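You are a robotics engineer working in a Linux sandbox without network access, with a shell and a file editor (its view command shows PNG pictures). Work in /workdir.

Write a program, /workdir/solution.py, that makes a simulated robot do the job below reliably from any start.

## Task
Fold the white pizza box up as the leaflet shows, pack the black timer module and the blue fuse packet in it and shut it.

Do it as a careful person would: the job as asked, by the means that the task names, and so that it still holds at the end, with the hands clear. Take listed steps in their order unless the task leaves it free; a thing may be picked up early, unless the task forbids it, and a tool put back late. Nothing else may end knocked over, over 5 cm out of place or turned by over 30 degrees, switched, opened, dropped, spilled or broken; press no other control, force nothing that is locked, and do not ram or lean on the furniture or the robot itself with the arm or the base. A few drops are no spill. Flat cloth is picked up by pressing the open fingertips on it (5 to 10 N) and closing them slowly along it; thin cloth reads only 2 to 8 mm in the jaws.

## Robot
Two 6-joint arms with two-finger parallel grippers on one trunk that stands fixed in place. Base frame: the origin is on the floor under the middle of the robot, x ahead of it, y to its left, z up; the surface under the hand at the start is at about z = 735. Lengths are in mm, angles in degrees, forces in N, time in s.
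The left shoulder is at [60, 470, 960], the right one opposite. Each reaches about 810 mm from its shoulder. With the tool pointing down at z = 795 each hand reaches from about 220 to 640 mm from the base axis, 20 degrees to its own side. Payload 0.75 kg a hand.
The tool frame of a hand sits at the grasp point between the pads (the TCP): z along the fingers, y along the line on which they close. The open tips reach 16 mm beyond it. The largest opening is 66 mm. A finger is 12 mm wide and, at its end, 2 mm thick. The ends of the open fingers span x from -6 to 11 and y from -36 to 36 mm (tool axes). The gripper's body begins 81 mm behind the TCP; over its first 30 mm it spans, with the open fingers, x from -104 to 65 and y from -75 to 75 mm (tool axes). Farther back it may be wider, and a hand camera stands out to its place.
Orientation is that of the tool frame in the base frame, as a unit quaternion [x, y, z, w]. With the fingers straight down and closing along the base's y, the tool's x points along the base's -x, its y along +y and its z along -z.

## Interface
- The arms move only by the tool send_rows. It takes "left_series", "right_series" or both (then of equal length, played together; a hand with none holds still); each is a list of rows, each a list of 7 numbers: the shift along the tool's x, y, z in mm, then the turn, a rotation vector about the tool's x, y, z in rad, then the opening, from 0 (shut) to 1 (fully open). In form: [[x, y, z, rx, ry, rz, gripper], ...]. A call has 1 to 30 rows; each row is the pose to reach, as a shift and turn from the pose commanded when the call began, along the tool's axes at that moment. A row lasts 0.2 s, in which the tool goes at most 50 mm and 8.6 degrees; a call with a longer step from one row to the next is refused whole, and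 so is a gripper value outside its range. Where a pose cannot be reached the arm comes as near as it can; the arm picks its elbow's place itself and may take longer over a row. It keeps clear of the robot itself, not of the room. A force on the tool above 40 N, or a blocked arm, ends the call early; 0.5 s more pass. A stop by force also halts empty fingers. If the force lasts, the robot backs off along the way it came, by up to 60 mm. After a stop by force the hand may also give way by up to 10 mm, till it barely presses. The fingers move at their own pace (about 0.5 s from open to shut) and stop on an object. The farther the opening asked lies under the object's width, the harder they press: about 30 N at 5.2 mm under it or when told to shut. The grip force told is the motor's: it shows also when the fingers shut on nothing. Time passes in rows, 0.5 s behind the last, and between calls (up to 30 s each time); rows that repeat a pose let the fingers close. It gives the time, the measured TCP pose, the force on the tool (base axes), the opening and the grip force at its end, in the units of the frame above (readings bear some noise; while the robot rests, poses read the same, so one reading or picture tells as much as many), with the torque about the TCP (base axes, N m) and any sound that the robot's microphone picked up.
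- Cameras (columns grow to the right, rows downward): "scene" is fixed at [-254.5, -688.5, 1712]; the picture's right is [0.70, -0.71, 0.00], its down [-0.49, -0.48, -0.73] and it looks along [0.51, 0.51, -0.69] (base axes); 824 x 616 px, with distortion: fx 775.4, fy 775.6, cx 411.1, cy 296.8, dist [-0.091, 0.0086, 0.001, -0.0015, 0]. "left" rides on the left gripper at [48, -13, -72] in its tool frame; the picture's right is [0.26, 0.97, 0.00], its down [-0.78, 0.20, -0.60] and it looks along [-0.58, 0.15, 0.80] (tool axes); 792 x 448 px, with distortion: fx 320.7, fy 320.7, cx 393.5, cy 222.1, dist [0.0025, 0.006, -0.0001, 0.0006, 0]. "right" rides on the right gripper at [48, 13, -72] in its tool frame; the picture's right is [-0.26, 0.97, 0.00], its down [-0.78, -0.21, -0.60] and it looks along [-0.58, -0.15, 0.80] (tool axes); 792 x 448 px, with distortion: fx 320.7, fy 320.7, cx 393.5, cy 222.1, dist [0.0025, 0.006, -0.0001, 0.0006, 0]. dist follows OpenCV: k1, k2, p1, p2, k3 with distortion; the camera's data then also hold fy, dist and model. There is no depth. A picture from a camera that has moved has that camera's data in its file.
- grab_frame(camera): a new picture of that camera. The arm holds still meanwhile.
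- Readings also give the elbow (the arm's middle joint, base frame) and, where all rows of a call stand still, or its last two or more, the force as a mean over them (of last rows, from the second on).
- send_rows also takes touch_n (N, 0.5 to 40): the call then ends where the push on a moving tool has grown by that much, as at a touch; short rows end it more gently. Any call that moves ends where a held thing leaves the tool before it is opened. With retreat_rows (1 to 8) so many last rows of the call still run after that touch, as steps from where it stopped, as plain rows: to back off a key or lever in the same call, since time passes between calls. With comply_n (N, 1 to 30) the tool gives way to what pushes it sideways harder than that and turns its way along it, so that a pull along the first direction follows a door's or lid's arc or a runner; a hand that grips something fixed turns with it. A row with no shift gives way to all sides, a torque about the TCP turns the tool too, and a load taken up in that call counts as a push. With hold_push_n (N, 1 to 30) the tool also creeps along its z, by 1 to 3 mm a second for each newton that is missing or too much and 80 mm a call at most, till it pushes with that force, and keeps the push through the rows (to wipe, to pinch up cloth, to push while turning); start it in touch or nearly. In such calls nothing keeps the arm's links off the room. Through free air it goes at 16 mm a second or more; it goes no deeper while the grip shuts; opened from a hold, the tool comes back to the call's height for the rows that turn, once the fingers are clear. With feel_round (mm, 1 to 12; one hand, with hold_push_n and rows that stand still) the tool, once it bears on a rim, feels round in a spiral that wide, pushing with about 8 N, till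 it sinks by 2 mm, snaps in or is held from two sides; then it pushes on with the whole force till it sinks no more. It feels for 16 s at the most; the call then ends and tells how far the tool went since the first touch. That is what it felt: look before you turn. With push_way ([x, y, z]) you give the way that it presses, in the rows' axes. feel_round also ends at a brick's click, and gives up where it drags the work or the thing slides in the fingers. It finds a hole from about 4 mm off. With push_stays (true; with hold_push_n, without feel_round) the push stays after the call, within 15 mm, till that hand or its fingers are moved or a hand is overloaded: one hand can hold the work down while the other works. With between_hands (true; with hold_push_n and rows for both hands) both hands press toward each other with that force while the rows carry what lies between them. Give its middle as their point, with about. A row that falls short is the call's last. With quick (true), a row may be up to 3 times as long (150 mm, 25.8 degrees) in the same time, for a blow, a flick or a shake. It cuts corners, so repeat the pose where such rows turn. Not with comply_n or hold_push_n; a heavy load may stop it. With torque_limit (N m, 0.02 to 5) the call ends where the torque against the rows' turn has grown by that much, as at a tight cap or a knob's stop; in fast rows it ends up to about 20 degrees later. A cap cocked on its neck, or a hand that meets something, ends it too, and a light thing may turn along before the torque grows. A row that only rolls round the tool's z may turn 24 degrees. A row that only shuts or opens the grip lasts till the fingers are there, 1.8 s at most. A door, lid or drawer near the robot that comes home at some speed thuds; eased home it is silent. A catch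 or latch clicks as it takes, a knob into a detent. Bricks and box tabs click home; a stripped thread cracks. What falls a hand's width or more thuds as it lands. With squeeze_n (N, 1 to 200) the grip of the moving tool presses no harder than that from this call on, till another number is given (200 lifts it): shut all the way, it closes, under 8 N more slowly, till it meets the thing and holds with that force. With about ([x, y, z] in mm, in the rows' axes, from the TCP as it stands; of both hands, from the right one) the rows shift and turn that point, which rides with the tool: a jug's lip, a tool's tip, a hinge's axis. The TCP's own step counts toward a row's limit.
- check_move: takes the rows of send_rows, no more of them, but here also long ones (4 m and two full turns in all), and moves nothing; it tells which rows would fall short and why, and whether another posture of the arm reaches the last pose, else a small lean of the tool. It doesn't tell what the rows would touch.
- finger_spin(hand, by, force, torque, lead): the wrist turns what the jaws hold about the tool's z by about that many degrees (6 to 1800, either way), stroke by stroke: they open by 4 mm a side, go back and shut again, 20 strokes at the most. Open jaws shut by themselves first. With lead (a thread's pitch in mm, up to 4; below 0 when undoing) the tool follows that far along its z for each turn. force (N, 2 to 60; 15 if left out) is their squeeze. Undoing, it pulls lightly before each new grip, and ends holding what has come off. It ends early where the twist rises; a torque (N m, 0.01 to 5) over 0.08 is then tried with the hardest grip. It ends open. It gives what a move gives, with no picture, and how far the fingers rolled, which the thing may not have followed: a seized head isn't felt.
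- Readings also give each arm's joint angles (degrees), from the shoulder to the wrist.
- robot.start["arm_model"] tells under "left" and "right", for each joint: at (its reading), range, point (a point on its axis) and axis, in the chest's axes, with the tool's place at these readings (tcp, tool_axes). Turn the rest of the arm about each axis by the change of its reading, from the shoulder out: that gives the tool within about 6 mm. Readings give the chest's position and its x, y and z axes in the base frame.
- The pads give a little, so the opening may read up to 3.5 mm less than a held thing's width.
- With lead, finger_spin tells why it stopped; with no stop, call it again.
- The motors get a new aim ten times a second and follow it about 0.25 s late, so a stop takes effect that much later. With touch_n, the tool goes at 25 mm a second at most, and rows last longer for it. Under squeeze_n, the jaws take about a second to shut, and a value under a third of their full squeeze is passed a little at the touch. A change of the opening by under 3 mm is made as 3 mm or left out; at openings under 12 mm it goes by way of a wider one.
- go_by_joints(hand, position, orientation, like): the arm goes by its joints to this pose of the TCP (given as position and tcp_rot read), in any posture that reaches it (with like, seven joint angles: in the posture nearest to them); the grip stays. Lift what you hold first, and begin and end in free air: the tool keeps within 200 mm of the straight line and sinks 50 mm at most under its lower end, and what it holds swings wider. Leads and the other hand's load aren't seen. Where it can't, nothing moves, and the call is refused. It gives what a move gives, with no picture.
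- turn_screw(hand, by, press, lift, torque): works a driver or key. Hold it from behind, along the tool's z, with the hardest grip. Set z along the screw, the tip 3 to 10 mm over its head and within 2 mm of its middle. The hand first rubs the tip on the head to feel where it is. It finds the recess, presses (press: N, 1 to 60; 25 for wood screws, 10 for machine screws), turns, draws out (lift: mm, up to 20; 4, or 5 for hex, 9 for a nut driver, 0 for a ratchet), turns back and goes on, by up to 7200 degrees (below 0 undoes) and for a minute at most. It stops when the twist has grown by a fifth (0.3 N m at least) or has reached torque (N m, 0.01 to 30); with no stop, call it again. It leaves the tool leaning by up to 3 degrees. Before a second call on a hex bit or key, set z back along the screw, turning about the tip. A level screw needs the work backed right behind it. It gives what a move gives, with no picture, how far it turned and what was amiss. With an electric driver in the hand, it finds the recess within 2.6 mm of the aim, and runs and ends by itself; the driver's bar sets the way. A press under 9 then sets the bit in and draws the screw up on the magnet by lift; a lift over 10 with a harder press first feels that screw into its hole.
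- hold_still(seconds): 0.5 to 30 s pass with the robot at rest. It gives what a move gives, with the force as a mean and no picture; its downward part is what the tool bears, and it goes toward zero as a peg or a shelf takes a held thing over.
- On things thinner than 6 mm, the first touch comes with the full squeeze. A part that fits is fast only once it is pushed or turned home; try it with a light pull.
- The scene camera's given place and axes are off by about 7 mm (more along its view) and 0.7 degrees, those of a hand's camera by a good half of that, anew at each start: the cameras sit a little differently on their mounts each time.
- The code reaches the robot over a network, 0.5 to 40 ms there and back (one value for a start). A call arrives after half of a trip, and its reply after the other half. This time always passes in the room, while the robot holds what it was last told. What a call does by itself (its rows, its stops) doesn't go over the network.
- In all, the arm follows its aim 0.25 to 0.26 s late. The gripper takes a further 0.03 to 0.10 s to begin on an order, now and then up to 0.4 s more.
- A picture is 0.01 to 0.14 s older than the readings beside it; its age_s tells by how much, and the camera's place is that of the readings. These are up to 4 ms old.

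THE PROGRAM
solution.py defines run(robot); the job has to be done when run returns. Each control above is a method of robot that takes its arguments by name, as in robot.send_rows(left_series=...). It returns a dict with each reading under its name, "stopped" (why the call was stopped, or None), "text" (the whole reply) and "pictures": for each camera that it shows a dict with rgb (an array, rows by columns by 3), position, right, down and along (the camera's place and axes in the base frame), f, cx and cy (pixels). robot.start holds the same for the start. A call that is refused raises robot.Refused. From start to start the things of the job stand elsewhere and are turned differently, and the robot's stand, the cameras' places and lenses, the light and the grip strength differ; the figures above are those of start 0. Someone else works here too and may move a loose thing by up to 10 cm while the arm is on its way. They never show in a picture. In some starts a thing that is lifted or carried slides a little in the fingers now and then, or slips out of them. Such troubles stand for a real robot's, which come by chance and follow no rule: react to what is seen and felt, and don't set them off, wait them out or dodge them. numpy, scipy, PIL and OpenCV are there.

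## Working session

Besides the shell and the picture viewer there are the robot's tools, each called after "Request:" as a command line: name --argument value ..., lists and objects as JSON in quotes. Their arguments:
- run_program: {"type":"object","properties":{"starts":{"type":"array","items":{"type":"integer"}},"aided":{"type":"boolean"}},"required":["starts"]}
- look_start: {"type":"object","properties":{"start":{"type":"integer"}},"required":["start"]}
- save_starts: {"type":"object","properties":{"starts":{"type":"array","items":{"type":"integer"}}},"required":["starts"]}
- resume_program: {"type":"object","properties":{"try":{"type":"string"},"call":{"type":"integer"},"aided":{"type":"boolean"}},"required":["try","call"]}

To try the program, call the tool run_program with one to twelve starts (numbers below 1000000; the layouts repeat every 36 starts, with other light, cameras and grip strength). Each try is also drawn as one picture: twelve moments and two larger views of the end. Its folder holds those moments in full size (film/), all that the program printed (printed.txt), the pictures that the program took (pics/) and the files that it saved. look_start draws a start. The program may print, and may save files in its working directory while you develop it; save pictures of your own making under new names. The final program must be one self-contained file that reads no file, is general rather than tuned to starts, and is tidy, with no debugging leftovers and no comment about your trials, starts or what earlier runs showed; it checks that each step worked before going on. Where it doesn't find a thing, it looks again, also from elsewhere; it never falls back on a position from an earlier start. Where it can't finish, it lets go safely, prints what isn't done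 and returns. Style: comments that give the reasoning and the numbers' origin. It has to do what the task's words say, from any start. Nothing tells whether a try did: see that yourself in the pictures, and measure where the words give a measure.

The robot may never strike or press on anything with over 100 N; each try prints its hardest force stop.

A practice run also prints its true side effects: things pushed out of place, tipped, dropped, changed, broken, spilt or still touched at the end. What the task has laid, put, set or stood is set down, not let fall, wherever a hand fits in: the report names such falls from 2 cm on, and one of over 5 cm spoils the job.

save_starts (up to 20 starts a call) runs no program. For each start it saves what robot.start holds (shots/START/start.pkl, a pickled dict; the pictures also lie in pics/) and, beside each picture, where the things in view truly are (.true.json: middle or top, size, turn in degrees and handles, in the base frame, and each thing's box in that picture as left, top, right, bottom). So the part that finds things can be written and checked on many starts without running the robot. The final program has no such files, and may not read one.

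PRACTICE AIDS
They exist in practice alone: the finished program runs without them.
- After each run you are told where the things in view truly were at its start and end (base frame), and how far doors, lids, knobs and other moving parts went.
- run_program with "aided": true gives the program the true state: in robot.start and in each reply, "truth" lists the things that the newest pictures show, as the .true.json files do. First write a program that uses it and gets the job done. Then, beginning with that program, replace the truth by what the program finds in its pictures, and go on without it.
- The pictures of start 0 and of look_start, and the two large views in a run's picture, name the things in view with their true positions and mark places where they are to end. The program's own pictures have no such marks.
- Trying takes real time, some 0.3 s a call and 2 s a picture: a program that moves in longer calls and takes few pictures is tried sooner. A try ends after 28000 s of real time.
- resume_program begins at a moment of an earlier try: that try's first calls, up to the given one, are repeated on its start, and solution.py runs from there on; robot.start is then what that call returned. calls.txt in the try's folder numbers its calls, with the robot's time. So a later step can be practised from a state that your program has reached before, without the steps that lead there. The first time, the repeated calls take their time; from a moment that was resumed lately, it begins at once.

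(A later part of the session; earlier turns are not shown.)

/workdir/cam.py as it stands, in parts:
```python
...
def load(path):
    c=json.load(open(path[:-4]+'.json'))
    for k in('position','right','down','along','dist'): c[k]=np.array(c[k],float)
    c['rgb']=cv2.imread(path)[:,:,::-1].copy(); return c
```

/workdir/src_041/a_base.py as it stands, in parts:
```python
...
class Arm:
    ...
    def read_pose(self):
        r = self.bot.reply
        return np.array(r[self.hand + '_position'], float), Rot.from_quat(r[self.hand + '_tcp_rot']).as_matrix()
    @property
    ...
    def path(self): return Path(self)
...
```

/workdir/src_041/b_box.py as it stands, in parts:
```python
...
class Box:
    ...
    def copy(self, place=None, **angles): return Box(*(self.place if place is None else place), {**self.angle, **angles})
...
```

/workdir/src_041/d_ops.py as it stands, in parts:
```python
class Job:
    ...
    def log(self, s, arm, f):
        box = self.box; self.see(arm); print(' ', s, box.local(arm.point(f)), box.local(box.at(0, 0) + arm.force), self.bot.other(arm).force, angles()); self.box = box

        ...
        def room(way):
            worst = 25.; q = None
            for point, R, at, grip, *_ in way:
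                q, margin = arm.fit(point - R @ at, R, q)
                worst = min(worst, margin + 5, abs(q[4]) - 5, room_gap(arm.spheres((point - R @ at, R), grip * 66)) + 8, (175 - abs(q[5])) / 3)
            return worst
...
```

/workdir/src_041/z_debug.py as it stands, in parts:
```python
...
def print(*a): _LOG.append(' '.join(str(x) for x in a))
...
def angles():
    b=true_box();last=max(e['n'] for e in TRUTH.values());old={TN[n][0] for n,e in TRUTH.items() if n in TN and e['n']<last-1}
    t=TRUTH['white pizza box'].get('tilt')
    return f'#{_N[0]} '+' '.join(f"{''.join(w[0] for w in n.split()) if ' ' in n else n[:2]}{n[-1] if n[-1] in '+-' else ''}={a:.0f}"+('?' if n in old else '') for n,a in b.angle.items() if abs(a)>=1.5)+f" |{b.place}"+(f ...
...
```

```bash
cd /workdir
rm src/a_base.py src/b_box.py src/d_ops.py
cat > src/a_math.py <<'E'
"""Fold the pizza box as the leaflet shows, pack the timer and the fuse packet, and shut it.

The hand cameras are first calibrated, together with the arms, on the flat blank. From then on the
program repeats one cycle: look, fit a hinged model of the box to the pictures, take the first step
of the leaflet that is still missing, slide the box to where both arms reach it, and do that step.
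Lengths are in mm, angles in degrees, forces in N. The box's own axes are u (across), v (from the
front wall toward the lid) and h (up from the table).
"""
import re
from itertools import product

import cv2
import numpy as np
from scipy.ndimage import distance_transform_edt, map_coordinates, maximum_filter1d
from scipy.optimize import least_squares
from scipy.sparse import coo_matrix
from scipy.sparse.csgraph import dijkstra
from scipy.spatial.distance import cdist
from scipy.spatial.transform import Rotation

X, Y, Z = np.eye(3)
TABLE = 735.
norm = np.linalg.norm


class Trouble(Exception):
    """A move or a look did not go as planned."""


def unit(v):
    return v / norm(v, axis=-1, keepdims=True)


def sind(a):
    return np.sin(np.radians(a))


def cosd(a):
    return np.cos(np.radians(a))


def atand(y, x):
    return np.degrees(np.arctan2(y, x))


def wrap(a):
    return (a + 180) % 360 - 180


def rmat(degrees):
    """Matrix of a rotation vector given in degrees."""
    return Rotation.from_rotvec(np.radians(degrees)).as_matrix()


def rvec(R):
    return np.degrees(Rotation.from_matrix(R).as_rotvec())


def Ry(a):
    return rmat(np.multiply.outer(a, Y))


def Rz(a):
    return rmat(np.multiply.outer(a, Z))


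def frame(z, y):
    """Tool axes with the fingers along z that close as nearly along y as they can."""
    z = unit(z)
    y = unit(y - z * (y @ z))
    return np.column_stack([np.cross(y, z), y, z])


def leaning(way, tilt, y):
    """Tool axes with the fingers pointing down and, by `tilt`, along the level direction `way`."""
    return frame(way * sind(tilt) - Z * cosd(tilt), y)


def steps(start, end, size):
    """Evenly spaced values after `start` up to `end`, no more than `size` apart."""
    return np.linspace(start, end, int(abs(end - start) / size) + 2)[1:]
E
cat > src/b_arm.py <<'E'


# ---------------------------------------------------------------- the arms
# Link lengths and joint ranges are those of robot.start["arm_model"]; its third joint is fixed.
SHOULDER = {'left': np.array([60., 470, 960]), 'right': np.array([60., -470, 960])}
SIGN = {'left': -1, 'right': 1}
UPPER_ARM, FOREARM, HAND = np.array([59.5, 0, 300]), 300., 200.
LIMITS = np.array([[-170, -100, 6, -170, 0, -170], [170, 68, 174, 170, 120, 170]])
REACH = 588.    # shoulder to wrist; nearer to the full 605 the arm can no longer press
# The hand cameras' places and axes in the tool frame, as the pictures' own data give them.
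MOUNT = {'left': (np.array([48.15, -12.8, -72.4]), rmat([-31.17, -24.01, 72.39])),
         'right': (np.array([48.2, 12.83, -73.5]), rmat([-25.67, -33.43, 100.87]))}
GIVE = np.array([.8, .25, .3, 1., .8, 3.])    # degrees that each joint yields per N m
OPEN = 66.


def finger(side, width=OPEN):
    """Middle of the end of a finger's inner face, in the tool frame."""
    return np.array([3.25, side * width / 2, 15.9])


TIP = finger(0)


def low_corner(R):
    """Where the shut fingertips, 10 by 3 mm at their end, touch a level surface."""
    corners = TIP + np.array([[x, y, 0] for x in (-5, 5) for y in (-1.5, 1.5)])
    height = corners @ R[2]
    return corners[height < height.min() + .2].mean(0)


def chain(hand, q):
    """Tool position and axes for six joint angles, and each joint's axis and a point on it."""
    s, shoulder = SIGN[hand], SHOULDER[hand]
    waist, lift, bend, roll, pitch, spin = rmat(np.array([s * Z, Y, Y, s * Z, Y, s * Z]) * q[:, None])
    elbow = shoulder + waist @ lift @ UPPER_ARM
    fore = waist @ lift @ bend
    wrist = elbow + FOREARM * fore[:, 2]
    R = fore @ roll @ pitch @ spin
    axes = np.array([s * Z, waist[:, 1], waist[:, 1], s * fore[:, 2], (fore @ roll)[:, 1], s * R[:, 2]])
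    return wrist + HAND * R[:, 2], R, axes, np.array([shoulder, shoulder, elbow, wrist, wrist, wrist])


def solve(hand, p, R):
    """Elbow-up joint angles for any array of tool poses, and the reach that each needs."""
    d = p - HAND * R[..., 2] - SHOULDER[hand]
    reach, upper, kink = norm(d, axis=-1), norm(UPPER_ARM), atand(UPPER_ARM[0], UPPER_ARM[2])
    span = np.clip(reach, 50, upper + FOREARM - .5)
    waist = atand(d[..., 1], d[..., 0])
    lift = atand(np.hypot(d[..., 0], d[..., 1]), d[..., 2]) - kink
    lift -= np.degrees(np.arccos((upper ** 2 + span ** 2 - FOREARM ** 2) / (2 * upper * span)))
    bend = 180 + kink - np.degrees(np.arccos((upper ** 2 + FOREARM ** 2 - span ** 2) / (2 * upper * FOREARM)))
    cw, sw, cp, sp = (f(a)[..., None] for a in (waist, lift + bend) for f in (cosd, sind))
    out = cw * R[..., 0, :] + sw * R[..., 1, :]
    mx, my, mz = cp * out - sp * R[..., 2, :], cw * R[..., 1, :] - sw * R[..., 0, :], sp * out + cp * R[..., 2, :]
    roll, spin = atand(my[..., 2], mx[..., 2]), atand(mz[..., 1], -mz[..., 0])
    pitch = np.degrees(np.arccos(np.clip(mz[..., 2], -1, 1)))
    s = SIGN[hand]
    return np.stack([s * waist, lift, bend, s * roll, pitch, s * spin], -1), reach


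def joint_room(hand, p, R):
    """How far, in mm or degrees, each of an array of strokes stays inside reach and joint ranges."""
    q, reach = solve(hand, p, R)
    q = np.unwrap(q, period=360, axis=-2)
    return np.minimum(REACH - reach, np.minimum(q - LIMITS[0], LIMITS[1] - q).min(-1) - 8).min(-1)


# Balls (x, y, z, radius; tool frame) that cover the gripper's rail, motor, camera and wrist,
# and one finger, whose y counts from its inner face.
BODY = np.array([(x, y, -93, 20) for x in (-17, 17) for y in (-58, -29, 0, 29, 58)] + [
    (-82, 0, -120, 30), (-45, 0, -130, 22), (50, 0, -77, 22), (0, 0, -130, 30), (0, 0, -168, 32), (0, 0, -200, 36)], float)
FINGER = np.array([(0, 17, -55, 24), (0, 11, -30, 16), (2, 6, -10, 10)], float)


def hand_balls(p, R, width):
    fingers = FINGER + [0, width / 2, 0, 0]
    balls = np.vstack([BODY, fingers, fingers * [1, -1, 1, 1]])
    balls[:, :3] = p + balls[:, :3] @ R.T
    return balls


def arm_balls(hand, p, R, width):
    elbow, wrist = chain(hand, solve(hand, p, R)[0])[3][2:4]
    return np.vstack([hand_balls(p, R, width), [[*(wrist + (elbow - wrist) * t), 36] for t in (.2, .4, .6)]])


def gap(A, B):
    """Least distance between two sets of balls."""
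    return (cdist(A[:, :3], B[:, :3]) - A[:, 3:] - B[:, 3]).min(initial=99)


class Pose:
    """Put the tool's point `at` on `point`, with these axes and this opening, and push with `load`."""

    def __init__(self, point, R, at=TIP, width=0., load=np.zeros(3)):
        self.point, self.R, self.at, self.width, self.load = point, R, at, width, load
        self.p = point - R @ at

    def but(self, shift=0., **changes):
        given = dict(point=self.point + shift, R=self.R, at=self.at, width=self.width, load=self.load)
        return Pose(**{**given, **changes})

    def slack(self, shift=0., **changes):
        return self.but(shift, load=np.zeros(3), **changes)

    def balls(self):
        return hand_balls(self.p, self.R, self.width)


class Arm:
    """One arm, commanded in true poses.

    The readings are off by fixed errors, held in `cal`: six joint offsets, the camera mount's shift
    and turn, and the shoulder's shift and tilt.
    """

    def __init__(self, bot, hand):
        self.bot, self.hand, self.cal = bot, hand, np.zeros(17)
        self.forget()

    def read(self, name):
        return np.array(self.bot.reply[f'{self.hand}_{name}'], float)

    @property
    def q(self):
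        return np.delete(self.read('joint angles'), 2)

    @property
    def width(self):
        return float(self.read('grip_width'))

    def tool(self, q=None, cal=None):
        """True position and axes of the tool at these joint readings."""
        q, cal = self.q if q is None else q, self.cal if cal is None else cal
        p, R = chain(self.hand, q + cal[:6])[:2]
        tilt, shoulder = rmat([*cal[15:], 0]), SHOULDER[self.hand]
        return shoulder + cal[12:15] + tilt @ (p - shoulder), tilt @ R

    def camera(self, q=None, cal=None):
        cal = self.cal if cal is None else cal
        (p, R), (place, axes) = self.tool(q, cal), MOUNT[self.hand]
        return p + R @ (place + cal[6:9]), R @ rmat(cal[9:12]) @ axes

    def point(self, at=TIP):
        p, R = self.tool()
        return p + R @ at

    def joints_for(self, pose, like=None):
        tilt, shoulder = rmat([*self.cal[15:], 0]), SHOULDER[self.hand]
        q = solve(self.hand, shoulder + tilt.T @ (pose.p - self.cal[12:15] - shoulder), tilt.T @ pose.R)[0] - self.cal[:6]
        if like is None:
            return q
        wrists = like + wrap(np.array([q, q * [1, 1, 1, 1, -1, 1] + [0, 0, 0, 180, -2 * self.cal[4], 180]]) - like)
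        return wrists[np.abs(wrists - like).sum(1).argmin()]

    def aim(self, q, pose):
        """Joint aims that bring the soft arm to q under its weight and load, and each joint's friction lag.

        The factors are degrees per metre of lever, fitted to the readings of moves through free air.
        """
        p, R, axes, points = chain(self.hand, q)

        def lever(x):
            return np.cross(axes, (x - points) / 1000)
        elbow, wrist, hand = (-lever(x)[:, 2] for x in (points[2], points[3], points[3] + R @ [-25, 0, 100]))
        sag = elbow * [0, 1.44, 0, 0, 0, 0] + wrist * [0, -.2, 1.05, 0, 0, 0] + hand * [0, 2, 1, 6.2, 3.3, 0]
        lag = np.array([.25, .18 + 1.15 * abs(hand[1]), .5, .16, .18, .33])
        return q - sag + GIVE * (lever(p + R @ pose.at) @ pose.load), lag

    def forget(self, width=None):
        """Take the arm's present pose as its goal."""
        self.goal = Pose(self.point(), self.tool()[1], TIP, self.width if width is None else width)
        self.last_aim = self.aim(self.q, self.goal)[0]
        self.heading, self.trim = np.zeros(6), np.zeros(6)
        self.sent = chain(self.hand, self.last_aim)[:2]

    def commands(self, poses):
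        """The poses to command, in the frame of the readings; each joint is led by its friction lag."""
        out, q = [(*self.sent, self.goal.width)], self.q
        for pose in poses:
            q = self.joints_for(pose, q)
            aim, lag = self.aim(q, pose)
            self.heading = np.clip(self.heading + (aim - self.last_aim) / .08, -1, 1)
            self.last_aim, self.goal = aim, pose
            out.append((*chain(self.hand, aim + lag * self.heading + self.trim)[:2], pose.width))
        return out

    def rows(self, commands):
        (p0, R0), self.sent = self.sent, commands[-1][:2]
        return [[*(R0.T @ (p - p0)).tolist(), *np.radians(rvec(R0.T @ R)).tolist(), float(np.clip(width / OPEN, 0, 1))]
                for p, R, width in commands]

    def settle(self):
        """Nudge the joints that friction has left short, till the point is within 1 mm of its goal."""
        for _ in range(3):
            if norm(self.point(self.goal.at) - self.goal.point) < 1:
                return
            error = self.joints_for(self.goal, self.q) - self.q
            off = np.abs(error) > .09
            self.trim += np.where(off & (np.sign(error) * self.heading > .9), np.clip(error, -.5, .5), 0)
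            self.heading = np.where(off, np.sign(error), self.heading)
            Path(self).wait(1).play()


class Path(list):
    """Poses for one arm, one for each row of 0.2 s."""

    def __init__(self, arm):
        super().__init__()
        self.arm = arm

    @property
    def end(self):
        return self[-1] if self else self.arm.goal

    def through(self, poses):
        self.extend(poses)
        return self

    def wait(self, rows):
        return self.through([self.end] * rows)

    def to(self, pose, rows=None):
        """Straight to a pose, by default at 25 mm and 5.5 degrees a row."""
        start = self.end
        a, turn = start.p + start.R @ pose.at, rvec(start.R.T @ pose.R)
        rows = rows or 1 + int(max(norm(pose.point - a) / 25, norm(turn) / 5.5))
        return self.through(Pose(a + (pose.point - a) * t, start.R @ rmat(turn * t), pose.at, pose.width,
                                 start.load + (pose.load - start.load) * t) for t in np.arange(1, rows + 1) / rows)

    def by(self, shift, rows=None, **changes):
        return self.to(self.end.slack(shift, **changes), rows)

    def relax(self):
        return self.by(0, 2)

    def over(self, pose, height):
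        """Up to `height`, across by the joints, and down. The wrist turns at the end of the way that is
        nearer to the arm's own side, where it has room."""
        arm = self.arm
        arm.trim[:] = 0
        a, b = (x.slack(Z * max(0, TABLE + height - (x.p + x.R @ TIP)[2])) for x in (self.end, pose))
        if a.p[2] > self.end.p[2] + 1:
            self.to(a)
        q0, q1 = arm.joints_for(a, arm.q), arm.joints_for(b)
        early = (a.p[1] - b.p[1]) * SIGN[arm.hand] < 0
        rows = 1 + int(max(norm(b.p - a.p) / 36, np.abs(q1 - q0)[3:].max() / 5.5))
        for t in np.arange(1, rows + 1) / rows:
            wrist = min(1, t / .75) if early else max(0, (t - .25) / .75)
            p, R = arm.tool(q0 + (q1 - q0) * np.repeat([t, wrist], 3))
            self.append(Pose(p + Z * max(0, a.p[2] + (b.p[2] - a.p[2]) * t - p[2]), R, np.zeros(3), pose.width))
        return self.to(pose.slack())

    def play(self, *others, **options):
        self.arm.bot.play([path for path in (self, *others) if path], **options)


class Bot:
    def __init__(self, robot):
        self.robot, self.reply, self.heard = robot, dict(robot.start), ''
        self.arms = self.left, self.right = Arm(self, 'left'), Arm(self, 'right')
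        self.restate()

    def other(self, arm):
        return self.right if arm is self.left else self.left

    def call(self, control, **arguments):
        try:
            reply = getattr(self.robot, control)(**arguments)
        except self.robot.Refused as refusal:
            raise Trouble(f'{control} was refused: {refusal}')
        self.reply.update(reply)
        self.heard += str(reply.get('heard', ''))
        return reply

    def hold(self, seconds):
        self.call('hold_still', seconds=seconds)

    def restate(self):
        """Rows count from the commanded pose, which is unknown at the start and after a stop, so set it anew."""
        for arm in self.arms:
            try:
                self.call('go_by_joints', hand=arm.hand, position=arm.sent[0].tolist(),
                          orientation=Rotation.from_matrix(arm.sent[1]).as_quat().tolist(),
                          like=np.insert(arm.q, 2, 0).tolist())
            except Trouble:
                arm.sent = arm.read('position'), Rotation.from_quat(arm.read('tcp_rot')).as_matrix()

    def play(self, paths, **options):
        """Play paths together, with rows split where they would exceed the robot's 50 mm or 8.6 degrees."""
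        length = max(map(len, paths), default=0)
        coarse = {path.arm: path.arm.commands(path.wait(length - len(path))) for path in paths}
        fine = {arm: [] for arm in coarse}
        for i in range(length):
            moves = {arm: (c[i + 1][0] - c[i][0], rvec(c[i][1].T @ c[i + 1][1])) for arm, c in coarse.items()}
            parts = 1 + int(max(max(norm(shift) / 46, norm(turn) / 8) for shift, turn in moves.values()))
            for arm, (shift, turn) in moves.items():
                (p, R, _), width = coarse[arm][i], coarse[arm][i + 1][2]
                fine[arm] += [(p + shift * t, R @ rmat(turn * t), width) for t in np.arange(1, parts + 1) / parts]
        done, length = 0, max(map(len, fine.values()), default=0)
        while done < length:
            series = {f'{arm.hand}_series': arm.rows(commands[done:done + 30]) for arm, commands in fine.items()}
            reply = self.call('send_rows', **series, **options)
            faults = [text for key, text in reply.items() if 'out of reach' in key or key == 'stopped' and text]
            if not faults:
                done += 30
            elif len(faults) == 1 and 'left the tool' in faults[0]:
                # Card that slides off a finger stops the call too; whatever matters is checked by the caller.
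                done += min(int(re.search(r'row (\d+)', faults[0])[1]), length - done)
                for arm, commands in fine.items():
                    arm.sent = commands[done - 1][:2]
                self.restate()
            else:
                for arm in self.arms:
                    arm.forget(arm.goal.width)
                self.restate()
                raise Trouble(faults[0])
E
cat > src/c_box.py <<'E'


# ---------------------------------------------------------------- the box
def both_halves(points):
    return points + [(-u, v) for u, v in points[::-1]]


# The flat blank in (u, v), measured in close pictures. For each panel: the panel that it hangs on,
# the middle of that crease, the direction from the crease to the free edge, and the outline.
CARD = 3.
PANELS = {
    'base': (None, (0, 0), (0, 0), both_halves([(91.5, -61.5), (91.5, 61.5)])),
    'front': ('base', (0, -61.5), (0, -1), both_halves([(92.8, -104.5), (92.8, -61.5)])),
    'top': ('front', (0, -104.5), (0, -1), both_halves([(88.9, -111.3), (88.9, -104.5)])),
    'inner': ('top', (0, -111.3), (0, -1), both_halves(
        [(33, -152.3), (34, -155.3), (67, -155.3), (68, -152.3), (85.4, -152.3), (88.5, -111.3)])),
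    'back': ('base', (0, 61.5), (0, 1), both_halves([(91.45, 61.5), (91.45, 104.7)])),
    'lid': ('back', (0, 104.7), (0, 1), both_halves([(87.9, 104.7), (87.9, 217.7)])),
    'flap': ('lid', (0, 217.7), (0, 1), both_halves([(82.3, 217.7), (70.8, 252.2)]))}
PANELS.update({
    name + tag: (parent, (s * crease[0], crease[1]), (s * way[0], way[1]), [(s * u, v) for u, v in outline][::s])
    for s, tag in ((-1, '-'), (1, '+')) for name, parent, crease, way, outline in (
        ('side', 'base', (91.5, 0), (1, 0), [(91.5, -58.4), (134.3, -58.4), (134.3, 58.4), (91.5, 58.4)]),
        ('front ear', 'side' + tag, (113.3, -58.2), (0, -1),
         [(94.5, -114.1), (122.3, -114.1), (132.2, -94), (132.2, -58.2), (94.5, -58.2)]),
        ('back ear', 'side' + tag, (113.3, 58.2), (0, 1),
         [(94.5, 58.2), (132.3, 58.2), (132.3, 88.5), (122.5, 108.4), (94.5, 108.4)]),
        ('wing', 'lid', (86.9, 173), (1, 0),
         [(86.9, 110.3), (94, 111.5), (100.6, 116.2), (109.3, 126.3), (116.3, 137.9), (121.9, 149.5),
          (121.9, 197.3), (86.9, 211.2)]))})
SLOTS = [[(u, -52.8), (u + 36.6, -52.8), (u + 36.6, -57.45), (u, -57.45)] for u in (-68.5, 31.9)]
NAMES = list(PANELS)
PARENT = [NAMES.index(parent) if parent else -1 for parent, *_ in PANELS.values()]
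CREASE = np.array([[*panel[1], 0.] for panel in PANELS.values()])
AXIS = np.array([[way[1], -way[0], 0.] for _, _, way, _ in PANELS.values()])
WALL = 46.    # height of the rolled front wall


def family(i):
    """A panel and all those that it hangs on."""
    return [i] + family(PARENT[i]) if i >= 0 else []


CARRIES = np.array([[j in family(i) for i in range(len(NAMES))] for j in range(len(NAMES))])


def covers(name, point, margin=0.):
    return cv2.pointPolygonTest(np.float32(PANELS[name][3]), (float(point[0]), float(point[1])), True) > -margin


def panel_points():
    """Points about 10 mm apart all over the card, and the panel of each."""
    found = []
    for i, name in enumerate(NAMES):
        low, high = np.min(PANELS[name][3], 0), np.max(PANELS[name][3], 0)
        grid = product(*(np.linspace(a, b, int((b - a) / 11) + 2) for a, b in zip(low, high)))
        found += [(u, v, 0, i) for u, v in grid if covers(name, (u, v), 2)]
    return np.array(found)[:, :3], np.array(found)[:, 3].astype(int)


POINTS, POINT_PANEL = panel_points()


class Box:
    """Where the base lies (x, y, yaw) and how far each crease is folded."""

    def __init__(self, place=(0, 0, 0), angles=()):
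        self.place = np.array(place, float)
        self.angle = {**dict.fromkeys(NAMES, 0.), **dict(angles)}
        self.R, self.origin = Rz(self.place[2]), np.array([*self.place[:2], 0])

    def but(self, angles=(), place=None):
        return Box(self.place if place is None else place, {**self.angle, **dict(angles)})

    def at(self, u, v, h=0.):
        return self.origin + self.R @ [u, v, TABLE + h]

    def local(self, point):
        return (point - self.at(0, 0)) @ self.R

    def placed(self, pose):
        """A pose worked out for a box at the origin, carried over to this one."""
        return pose.but(point=self.origin + self.R @ pose.point, R=self.R @ pose.R, load=self.R @ pose.load)

    def frames(self):
        """For every panel the turn and shift that take (u, v, 0) of the blank to its middle plane."""
        R, t = rmat(AXIS * np.array([self.angle[name] for name in NAMES])[:, None]), np.zeros((len(NAMES), 3))
        R[0], t[0] = self.R, self.at(0, 0, CARD / 2)
        for i, parent in list(enumerate(PARENT))[1:]:
            R[i] = R[parent] @ R[i]
            t[i] = t[parent] + (R[parent] - R[i]) @ CREASE[i]
        return R, t

    def on(self, name, u, v, side=0):
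        """A point of a panel, on its inner face (side 1) or outer face (-1), and the panel's axes."""
        R, t = (part[NAMES.index(name)] for part in self.frames())
        return t + R @ [u, v, side * CARD / 2], R

    def crease(self, name):
        """Middle of a crease, the way its panel points when unfolded, and the panel's depth."""
        parent, crease, way, outline = PANELS[name]
        point, R = self.on(parent, *crease)
        return point, R @ [*way, 0], ((np.array(outline) - crease) @ way).max()

    def points(self):
        R, t = self.frames()
        return t[POINT_PANEL] + np.einsum('nij,nj->ni', R[POINT_PANEL], POINTS)

    def standing(self):
        """Small balls that cover whatever stands up from the table."""
        points = self.points()
        return np.insert(points[points[:, 2] > TABLE + 8], 3, 3., axis=1)
E
cat > src/d_vision.py <<'E'


# ---------------------------------------------------------------- seeing the box
class View:
    """A picture, with the camera's position p and axes R (right, down, along)."""

    def __init__(self, picture, p=None, R=None):
        self.picture, self.rgb = picture, np.float32(picture['rgb'])
        self.p = np.array(picture['position'], float) if p is None else p
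        self.R = np.column_stack([picture[axis] for axis in ('right', 'down', 'along')]) if R is None else R
        grey = cv2.GaussianBlur(self.rgb.mean(2), (0, 0), .6)
        self.white = max(np.percentile(grey, 98), 150)
        # Logarithms, so that an edge counts the same in shadow. Brown cut edges are darkest in blue.
        self.bright, self.blue = np.log(grey + 8), np.log(cv2.GaussianBlur(self.rgb[..., 2], (0, 0), .6) + 8)
        # The robot is black and, unlike a cut edge or a slot, broad.
        robot = cv2.morphologyEx(np.uint8(grey < .3 * self.white), cv2.MORPH_OPEN, np.ones((9, 9), np.uint8))
        self.clear = 1 - cv2.dilate(robot, np.ones((11, 11), np.uint8))

    def project(self, points):
        x, y, depth = np.moveaxis((points - self.p) @ self.R, -1, 0)
        x, y = (np.clip(c / np.maximum(depth, 1), -1.6, 1.6) for c in (x, y))
        (k1, k2, p1, p2, k3), r2, lens = self.picture['dist'], x * x + y * y, self.picture
        radial = 1 + r2 * (k1 + r2 * (k2 + r2 * k3))
        return np.stack([lens['f'] * (x * radial + 2 * p1 * x * y + p2 * (r2 + 2 * x * x)) + lens['cx'],
                         lens['fy'] * (y * radial + 2 * p2 * x * y + p1 * (r2 + 2 * y * y)) + lens['cy']], -1)

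    def sees(self, pixels):
        return sample(self.clear, pixels, 0, 'constant') > 0


def sample(image, pixels, order=1, mode='nearest'):
    return map_coordinates(image, [pixels[..., 1], pixels[..., 0]], order=order, mode=mode)


def outline_points():
    """Points 6 mm apart along all outlines: panel, (u, v, 0), outward direction, and the panel whose
    crease runs there (-1 on a cut edge)."""
    found = []
    for i, ring in [*enumerate(panel[3] for panel in PANELS.values()), *((0, slot) for slot in SLOTS)]:
        joined = [j for j in range(len(NAMES)) if i == PARENT[j] or j == PARENT[i]] if ring not in SLOTS else []
        for a, b in zip(np.array(ring), np.roll(ring, -1, 0)):
            out, count = unit(np.array([b[1] - a[1], a[0] - b[0]])), int(norm(b - a) / 6)
            for point in (a + (b - a) * (k + .5) / count for k in range(count)):
                crease = max((max(i, j) for j in joined if covers(NAMES[j], point + out)), default=-1)
                found.append((i, *point, 0, *out, 0, crease))
    found = np.array(found)
    return found[:, 0].astype(int), found[:, 1:4], found[:, 4:7], found[:, 7].astype(int)


EDGE_PANEL, EDGE_POINT, EDGE_OUT, EDGE_CREASE = outline_points()
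CORNER = np.array([-140, -160])    # (u, v) of the first cell of the 1 mm masks of the panels
MASKS = np.array([cv2.fillPoly(np.zeros((420, 281), np.uint8), [np.int32(np.round(panel[3] - CORNER))], 1)
                  for panel in PANELS.values()], bool)


def card_on_ray(eye, points, R, t):
    """For every panel and point: how far behind the point the line of sight meets that panel (nan: nowhere)."""
    eyes, rays = np.einsum('pi,pij->pj', eye - t, R), unit(points - eye) @ R
    far = -eyes[:, 2:] / np.where(np.abs(rays[..., 2]) < 1e-6, 1e-6, rays[..., 2])
    cell = np.clip(eyes[:, None, :2] + far[..., None] * rays[..., :2] - CORNER + .5, 0, [280, 419]).astype(int)
    met = MASKS[np.arange(len(R))[:, None], cell[..., 1], cell[..., 0]]
    return np.where(met, far - norm(points - eye, axis=1), np.nan)


class Edges:
    """The edges that a view should show of a box, and how the picture answers across each of them.

    A face that looks up is lit, so its border is a step from bright to darker. Of a steep panel the
    cut edge itself is seen, as a dark line.
    """

    def __init__(self, view, box, reach, panels=None):
        pick = np.arange(len(EDGE_PANEL)) if panels is None else np.flatnonzero(panels[EDGE_PANEL])
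        (R, t), panel, crease = box.frames(), EDGE_PANEL[pick], EDGE_CREASE[pick]
        middle = t[panel] + np.einsum('nij,nj->ni', R[panel], EDGE_POINT[pick])
        out, inner, eye = np.einsum('nij,nj->ni', R[panel], EDGE_OUT[pick]), R[panel, :, 2], unit(view.p - middle)
        facing, cut = (eye * inner).sum(1), (eye * out).sum(1)
        face = inner * np.sign(facing)[:, None]
        step = (face[:, 2] > .45) & (np.abs(facing) > .3)
        points = middle + face * step[:, None] * CARD / 2
        ridge = (facing < 0) & (face[:, 2] > .8) & (np.array([box.angle[name] for name in NAMES])[crease] > 60)
        points += out * (crease >= 0)[:, None] * CARD / 2
        other = np.arange(len(NAMES))[:, None] != panel
        ahead, beyond = (np.where(other, card_on_ray(view.p, points + out * d, R, t), np.nan) for d in (-1, 3.5))
        pixel, scale = view.project(points), view.picture['f'] / norm(view.p - points, axis=1)
        along = view.project(points + np.cross(inner, out)) - pixel
        good = view.sees(pixel) & (norm(along, axis=1) > .4 * scale) & ~(ahead < -3).any(0) & ~(beyond < -5).any(0)
        good &= np.where(crease >= 0, ridge, np.where(step, np.isnan(beyond).all(0) | (cut > .6), cut > .4))
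        self.view, self.panel, self.points = view, panel[good], points[good]
        self.pixel, along, step = pixel[good], along[good], step[good]
        across = unit(along[:, ::-1] * [1, -1])
        across *= np.sign(((view.project(self.points + out[good]) - self.pixel) * across).sum(1))[:, None]
        # Pixels that an edge moves across itself for each mm that its point moves along x, y and z.
        self.gain = np.column_stack([((view.project(self.points + d) - self.pixel) * across).sum(1) for d in (X, Y, Z)])
        self.across, self.offsets = across, np.arange(-reach, reach + .1, .5)
        line = self.pixel[:, None] + across[:, None] * self.offsets[:, None]
        half = np.where(step, 1.1, cut[good] * scale[good] * CARD / 2 + 1.3)[:, None, None] * across[:, None]

        def profile(image, rows, side):
            """Averaged over 6 mm of edge, about the pitch of the flutes that show in a cut."""
            return sum(sample(image, (line + side * half + along[:, None] * d)[rows]) for d in (-2.2, 0, 2.2)) / 3
        contrast = np.zeros(line.shape[:2])
        contrast[step] = profile(view.bright, step, -1) - profile(view.bright, step, 1)
        before, centre, after = (profile(view.blue, ~step, side) for side in (-1, 0, 1))
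        contrast[~step] = .7 * np.minimum(before, after) + .15 * (before + after) - centre
        self.answer = np.maximum(contrast, 0) / (np.abs(contrast) + .2) * view.sees(line)

    def peaks(self):
        """Strength and exact offset of the local maxima of the answers."""
        a, b, c = self.answer[:, :-2], self.answer[:, 1:-1], self.answer[:, 2:]
        strength = np.where((b > a) & (b >= c), np.maximum(b - .2, 0), 0)
        return strength, self.offsets[1:-1] + np.clip(.25 * (c - a) / np.maximum(2 * b - a - c, 1e-6), -.25, .25)

    def confirmed(self):
        """Which edges the picture shows within about a pixel of where they should be."""
        strength, offset = self.peaks()
        return ((strength > .12) & (np.abs(offset) < 1.3)).any(1)

    def by_box(self, box):
        """Pixels that each edge moves per mm or degree of x, y, yaw and each crease."""
        R, t = box.frames()
        axes, hinges = np.einsum('pij,pj->pi', R, AXIS), t + np.einsum('pij,pj->pi', R, CREASE)
        axes[0] = Z
        swing = np.radians(np.cross(axes[:, None], self.points - hinges[:, None]))
        return np.column_stack([self.gain[:, :2], ((swing * self.gain).sum(2) * CARRIES[:, self.panel]).T])

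    def by_camera(self):
        return -np.column_stack([self.gain, np.radians(np.cross(self.points - self.view.p, self.gain))])


def fit_edges(edges, slopes, prior, spread, widths):
    """The change of parameters that lays the edges on nearby peaks, looked for in narrowing windows,
    and its information matrix. `prior` and `spread` are what is expected of that change."""
    strength, offset = (np.vstack(part) for part in zip(*(e.peaks() for e in edges)))
    change, pull = np.zeros(len(prior)), np.diag(1 / np.square(spread))
    for width in np.repeat(widths, 3):
        weight = strength * np.exp(-.5 * ((offset - (slopes @ change)[:, None]) / width) ** 2)
        total = weight.sum(1) + 1e-9
        trust = slopes.T * total / (total + .1) / max(width, 1) ** 2
        information = trust @ slopes + pull
        change = np.linalg.solve(information, trust @ ((weight * offset).sum(1) / total) + pull @ prior)
    return change, information


def search_place(views, box, shift, turn, blur, panels=None):
    """The best place for the box on a grid of shifts and turns, forgiving `blur` pixels."""
    edges = [Edges(view, box, 1.2 * shift + 3 * turn, panels) for view in views]
    answer = maximum_filter1d(np.vstack([e.answer for e in edges]), int(4 * blur) + 1, axis=1)
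    slopes = np.vstack([e.by_box(box)[:, :3] for e in edges])
    shifts = np.arange(-(shift // (1.5 * blur)), shift // (1.5 * blur) + 1) * 1.5 * blur
    grid = np.array(list(product(shifts, shifts, np.linspace(-turn, turn, 2 * int(turn / blur * 1.5) + 1))))
    scores = np.zeros(len(grid))
    for slope, row in zip(slopes, answer):
        scores += np.interp(grid @ slope, edges[0].offsets, row, 0, 0)
    return box.but(place=box.place + grid[scores.argmax()])


def search_angles(views, box, name, choices):
    """Of several sets of angles, the one whose edges the pictures show best."""
    def score(angles):
        panels = CARRIES[NAMES.index(name)]
        shown = sum((Edges(view, box.but(angles), 1., panels).answer.max(1) - .3).sum() for view in views)
        return shown - sum(abs(a - box.angle[n]) for n, a in angles.items()) / 60
    return box.but(max(choices, key=score))


def refine(views, box, spread, widths):
    """Fit place and creases together; `spread` tells how far each crease may be from where it is."""
    expected = np.array([*box.place, *(box.angle[name] for name in NAMES[1:])])
    state, spread = expected.copy(), [20, 20, 10, *(spread.get(name, 1.5) for name in NAMES[1:])]
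    for window in (widths, (1, .7)):
        edges = [Edges(view, box, 2 * widths[0] + 2) for view in views]
        state += fit_edges(edges, np.vstack([e.by_box(box) for e in edges]), expected - state, spread, window)[0]
        box = Box(state[:3], zip(NAMES[1:], state[3:]))
    return box


def agreement(views, box):
    """For each panel, how many of its edge points the views confirm and how many they should."""
    edges = [Edges(view, box, 2) for view in views]
    panel, confirmed = np.concatenate([e.panel for e in edges]), np.concatenate([e.confirmed() for e in edges])
    return np.bincount(panel, confirmed, len(NAMES)), np.bincount(panel, minlength=len(NAMES))


def locate_camera(view, box, doubt):
    """Move a view's camera, which may be off by `doubt` mm at the box, till the box fits the picture.
    Returns the information matrix of its shift and turn."""
    found = search_place([view], box, doubt, doubt / 9, 1 + doubt / 20)
    view.p, view.R = box.origin + box.R @ found.R.T @ (view.p - found.origin), box.R @ found.R.T @ view.R
    for widths in ((3 + doubt / 12, 4, 3), (3, 2, 1.4), (1, .7)):
        edges = Edges(view, box, 2 * widths[0] + 2)
        change, information = fit_edges([edges], edges.by_camera(), np.zeros(6), [30] * 3 + [5] * 3, widths)
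        view.p, view.R = view.p + change[:3], rmat(change[3:]) @ view.R
    return information
E
cat > lib.py <<'E'
import glob
exec(''.join(open(f).read() for f in sorted(glob.glob('/workdir/src/[a-y]_*.py'))))
import pickle,json,time,sys
np.set_printoptions(precision=1,suppress=True,linewidth=200)
from cam import load
def draw(view,box,k=1):
    im=cv2.resize(np.uint8(view.rgb)[...,::-1],None,fx=k,fy=k,interpolation=cv2.INTER_CUBIC);e=Edges(view,box,2)
    for p,c in zip(e.pixel,e.confirmed()): cv2.circle(im,tuple(np.int32(((p+.5)*k-.5)*16)),int(16*1.2),(0,200,0) if c else (0,0,255),-1,cv2.LINE_AA,4)
    return im
E
python3 - <<'E'
exec(open('lib.py').read())
# outline orientation check
bad=[NAMES[i] for i,p,o in zip(EDGE_PANEL,EDGE_POINT,EDGE_OUT) if covers(NAMES[i],p+o) and i]
print(len(EDGE_PANEL),set(bad),(EDGE_CREASE>=0).sum(),len(POINTS))
P=np.load('true_poses.npy')
for s in(0,33):
    fs=[f for f in sorted(glob.glob(f'runs/008_start{s}/pics/*t.png')) if '/000_' not in f];out=[];t=time.time()
    for f in fs:
        v=View(load(f));b=Box(P[s]);locate_camera(v,b,60);c,n=agreement([v],b);out.append(f'{int(c.sum())}/{n.sum()}')
    print(s,' '.join(out),(time.time()-t)/len(fs))
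E
```

```text
838 set() 536 1150
0 64/65 95/95 121/126 59/60 97/98 99/99 126/126 104/104 58/61 107/107 89/89 71/71 78/78 62/62 80/82 110/110 57/139 66/66 129/129 64/65 113/113 111/111 96/96 36/99 91/91 121/123 128/130 111/111 79/80 69/69 112/113 137/137 34/35 104/124 116/118 131/131 94/94 75/76 73/74 84/84 80/80 74/74 116/116 55/56 120/121 130/130 89/89 106/106 82/82 114/116 95/95 69/69 0.06147855520248413
33 69/89 95/96 86/86 145/145 71/71 103/103 147/148 139/139 97/97 102/102 80/80 120/120 66/115 125/125 95/97 108/108 57/69 77/78 108/108 159/159 129/129 89/90 114/114 81/81 96/96 138/140 86/86 99/100 116/116 91/92 103/104 195/195 71/164 152/156 57/58 160/160 98/141 102/129 52/54 85/132 149/149 71/72 97/99 121/122 108/109 73/78 62/67 123/123 183/190 65/65 73/73 57/104 0.061890198634221
```

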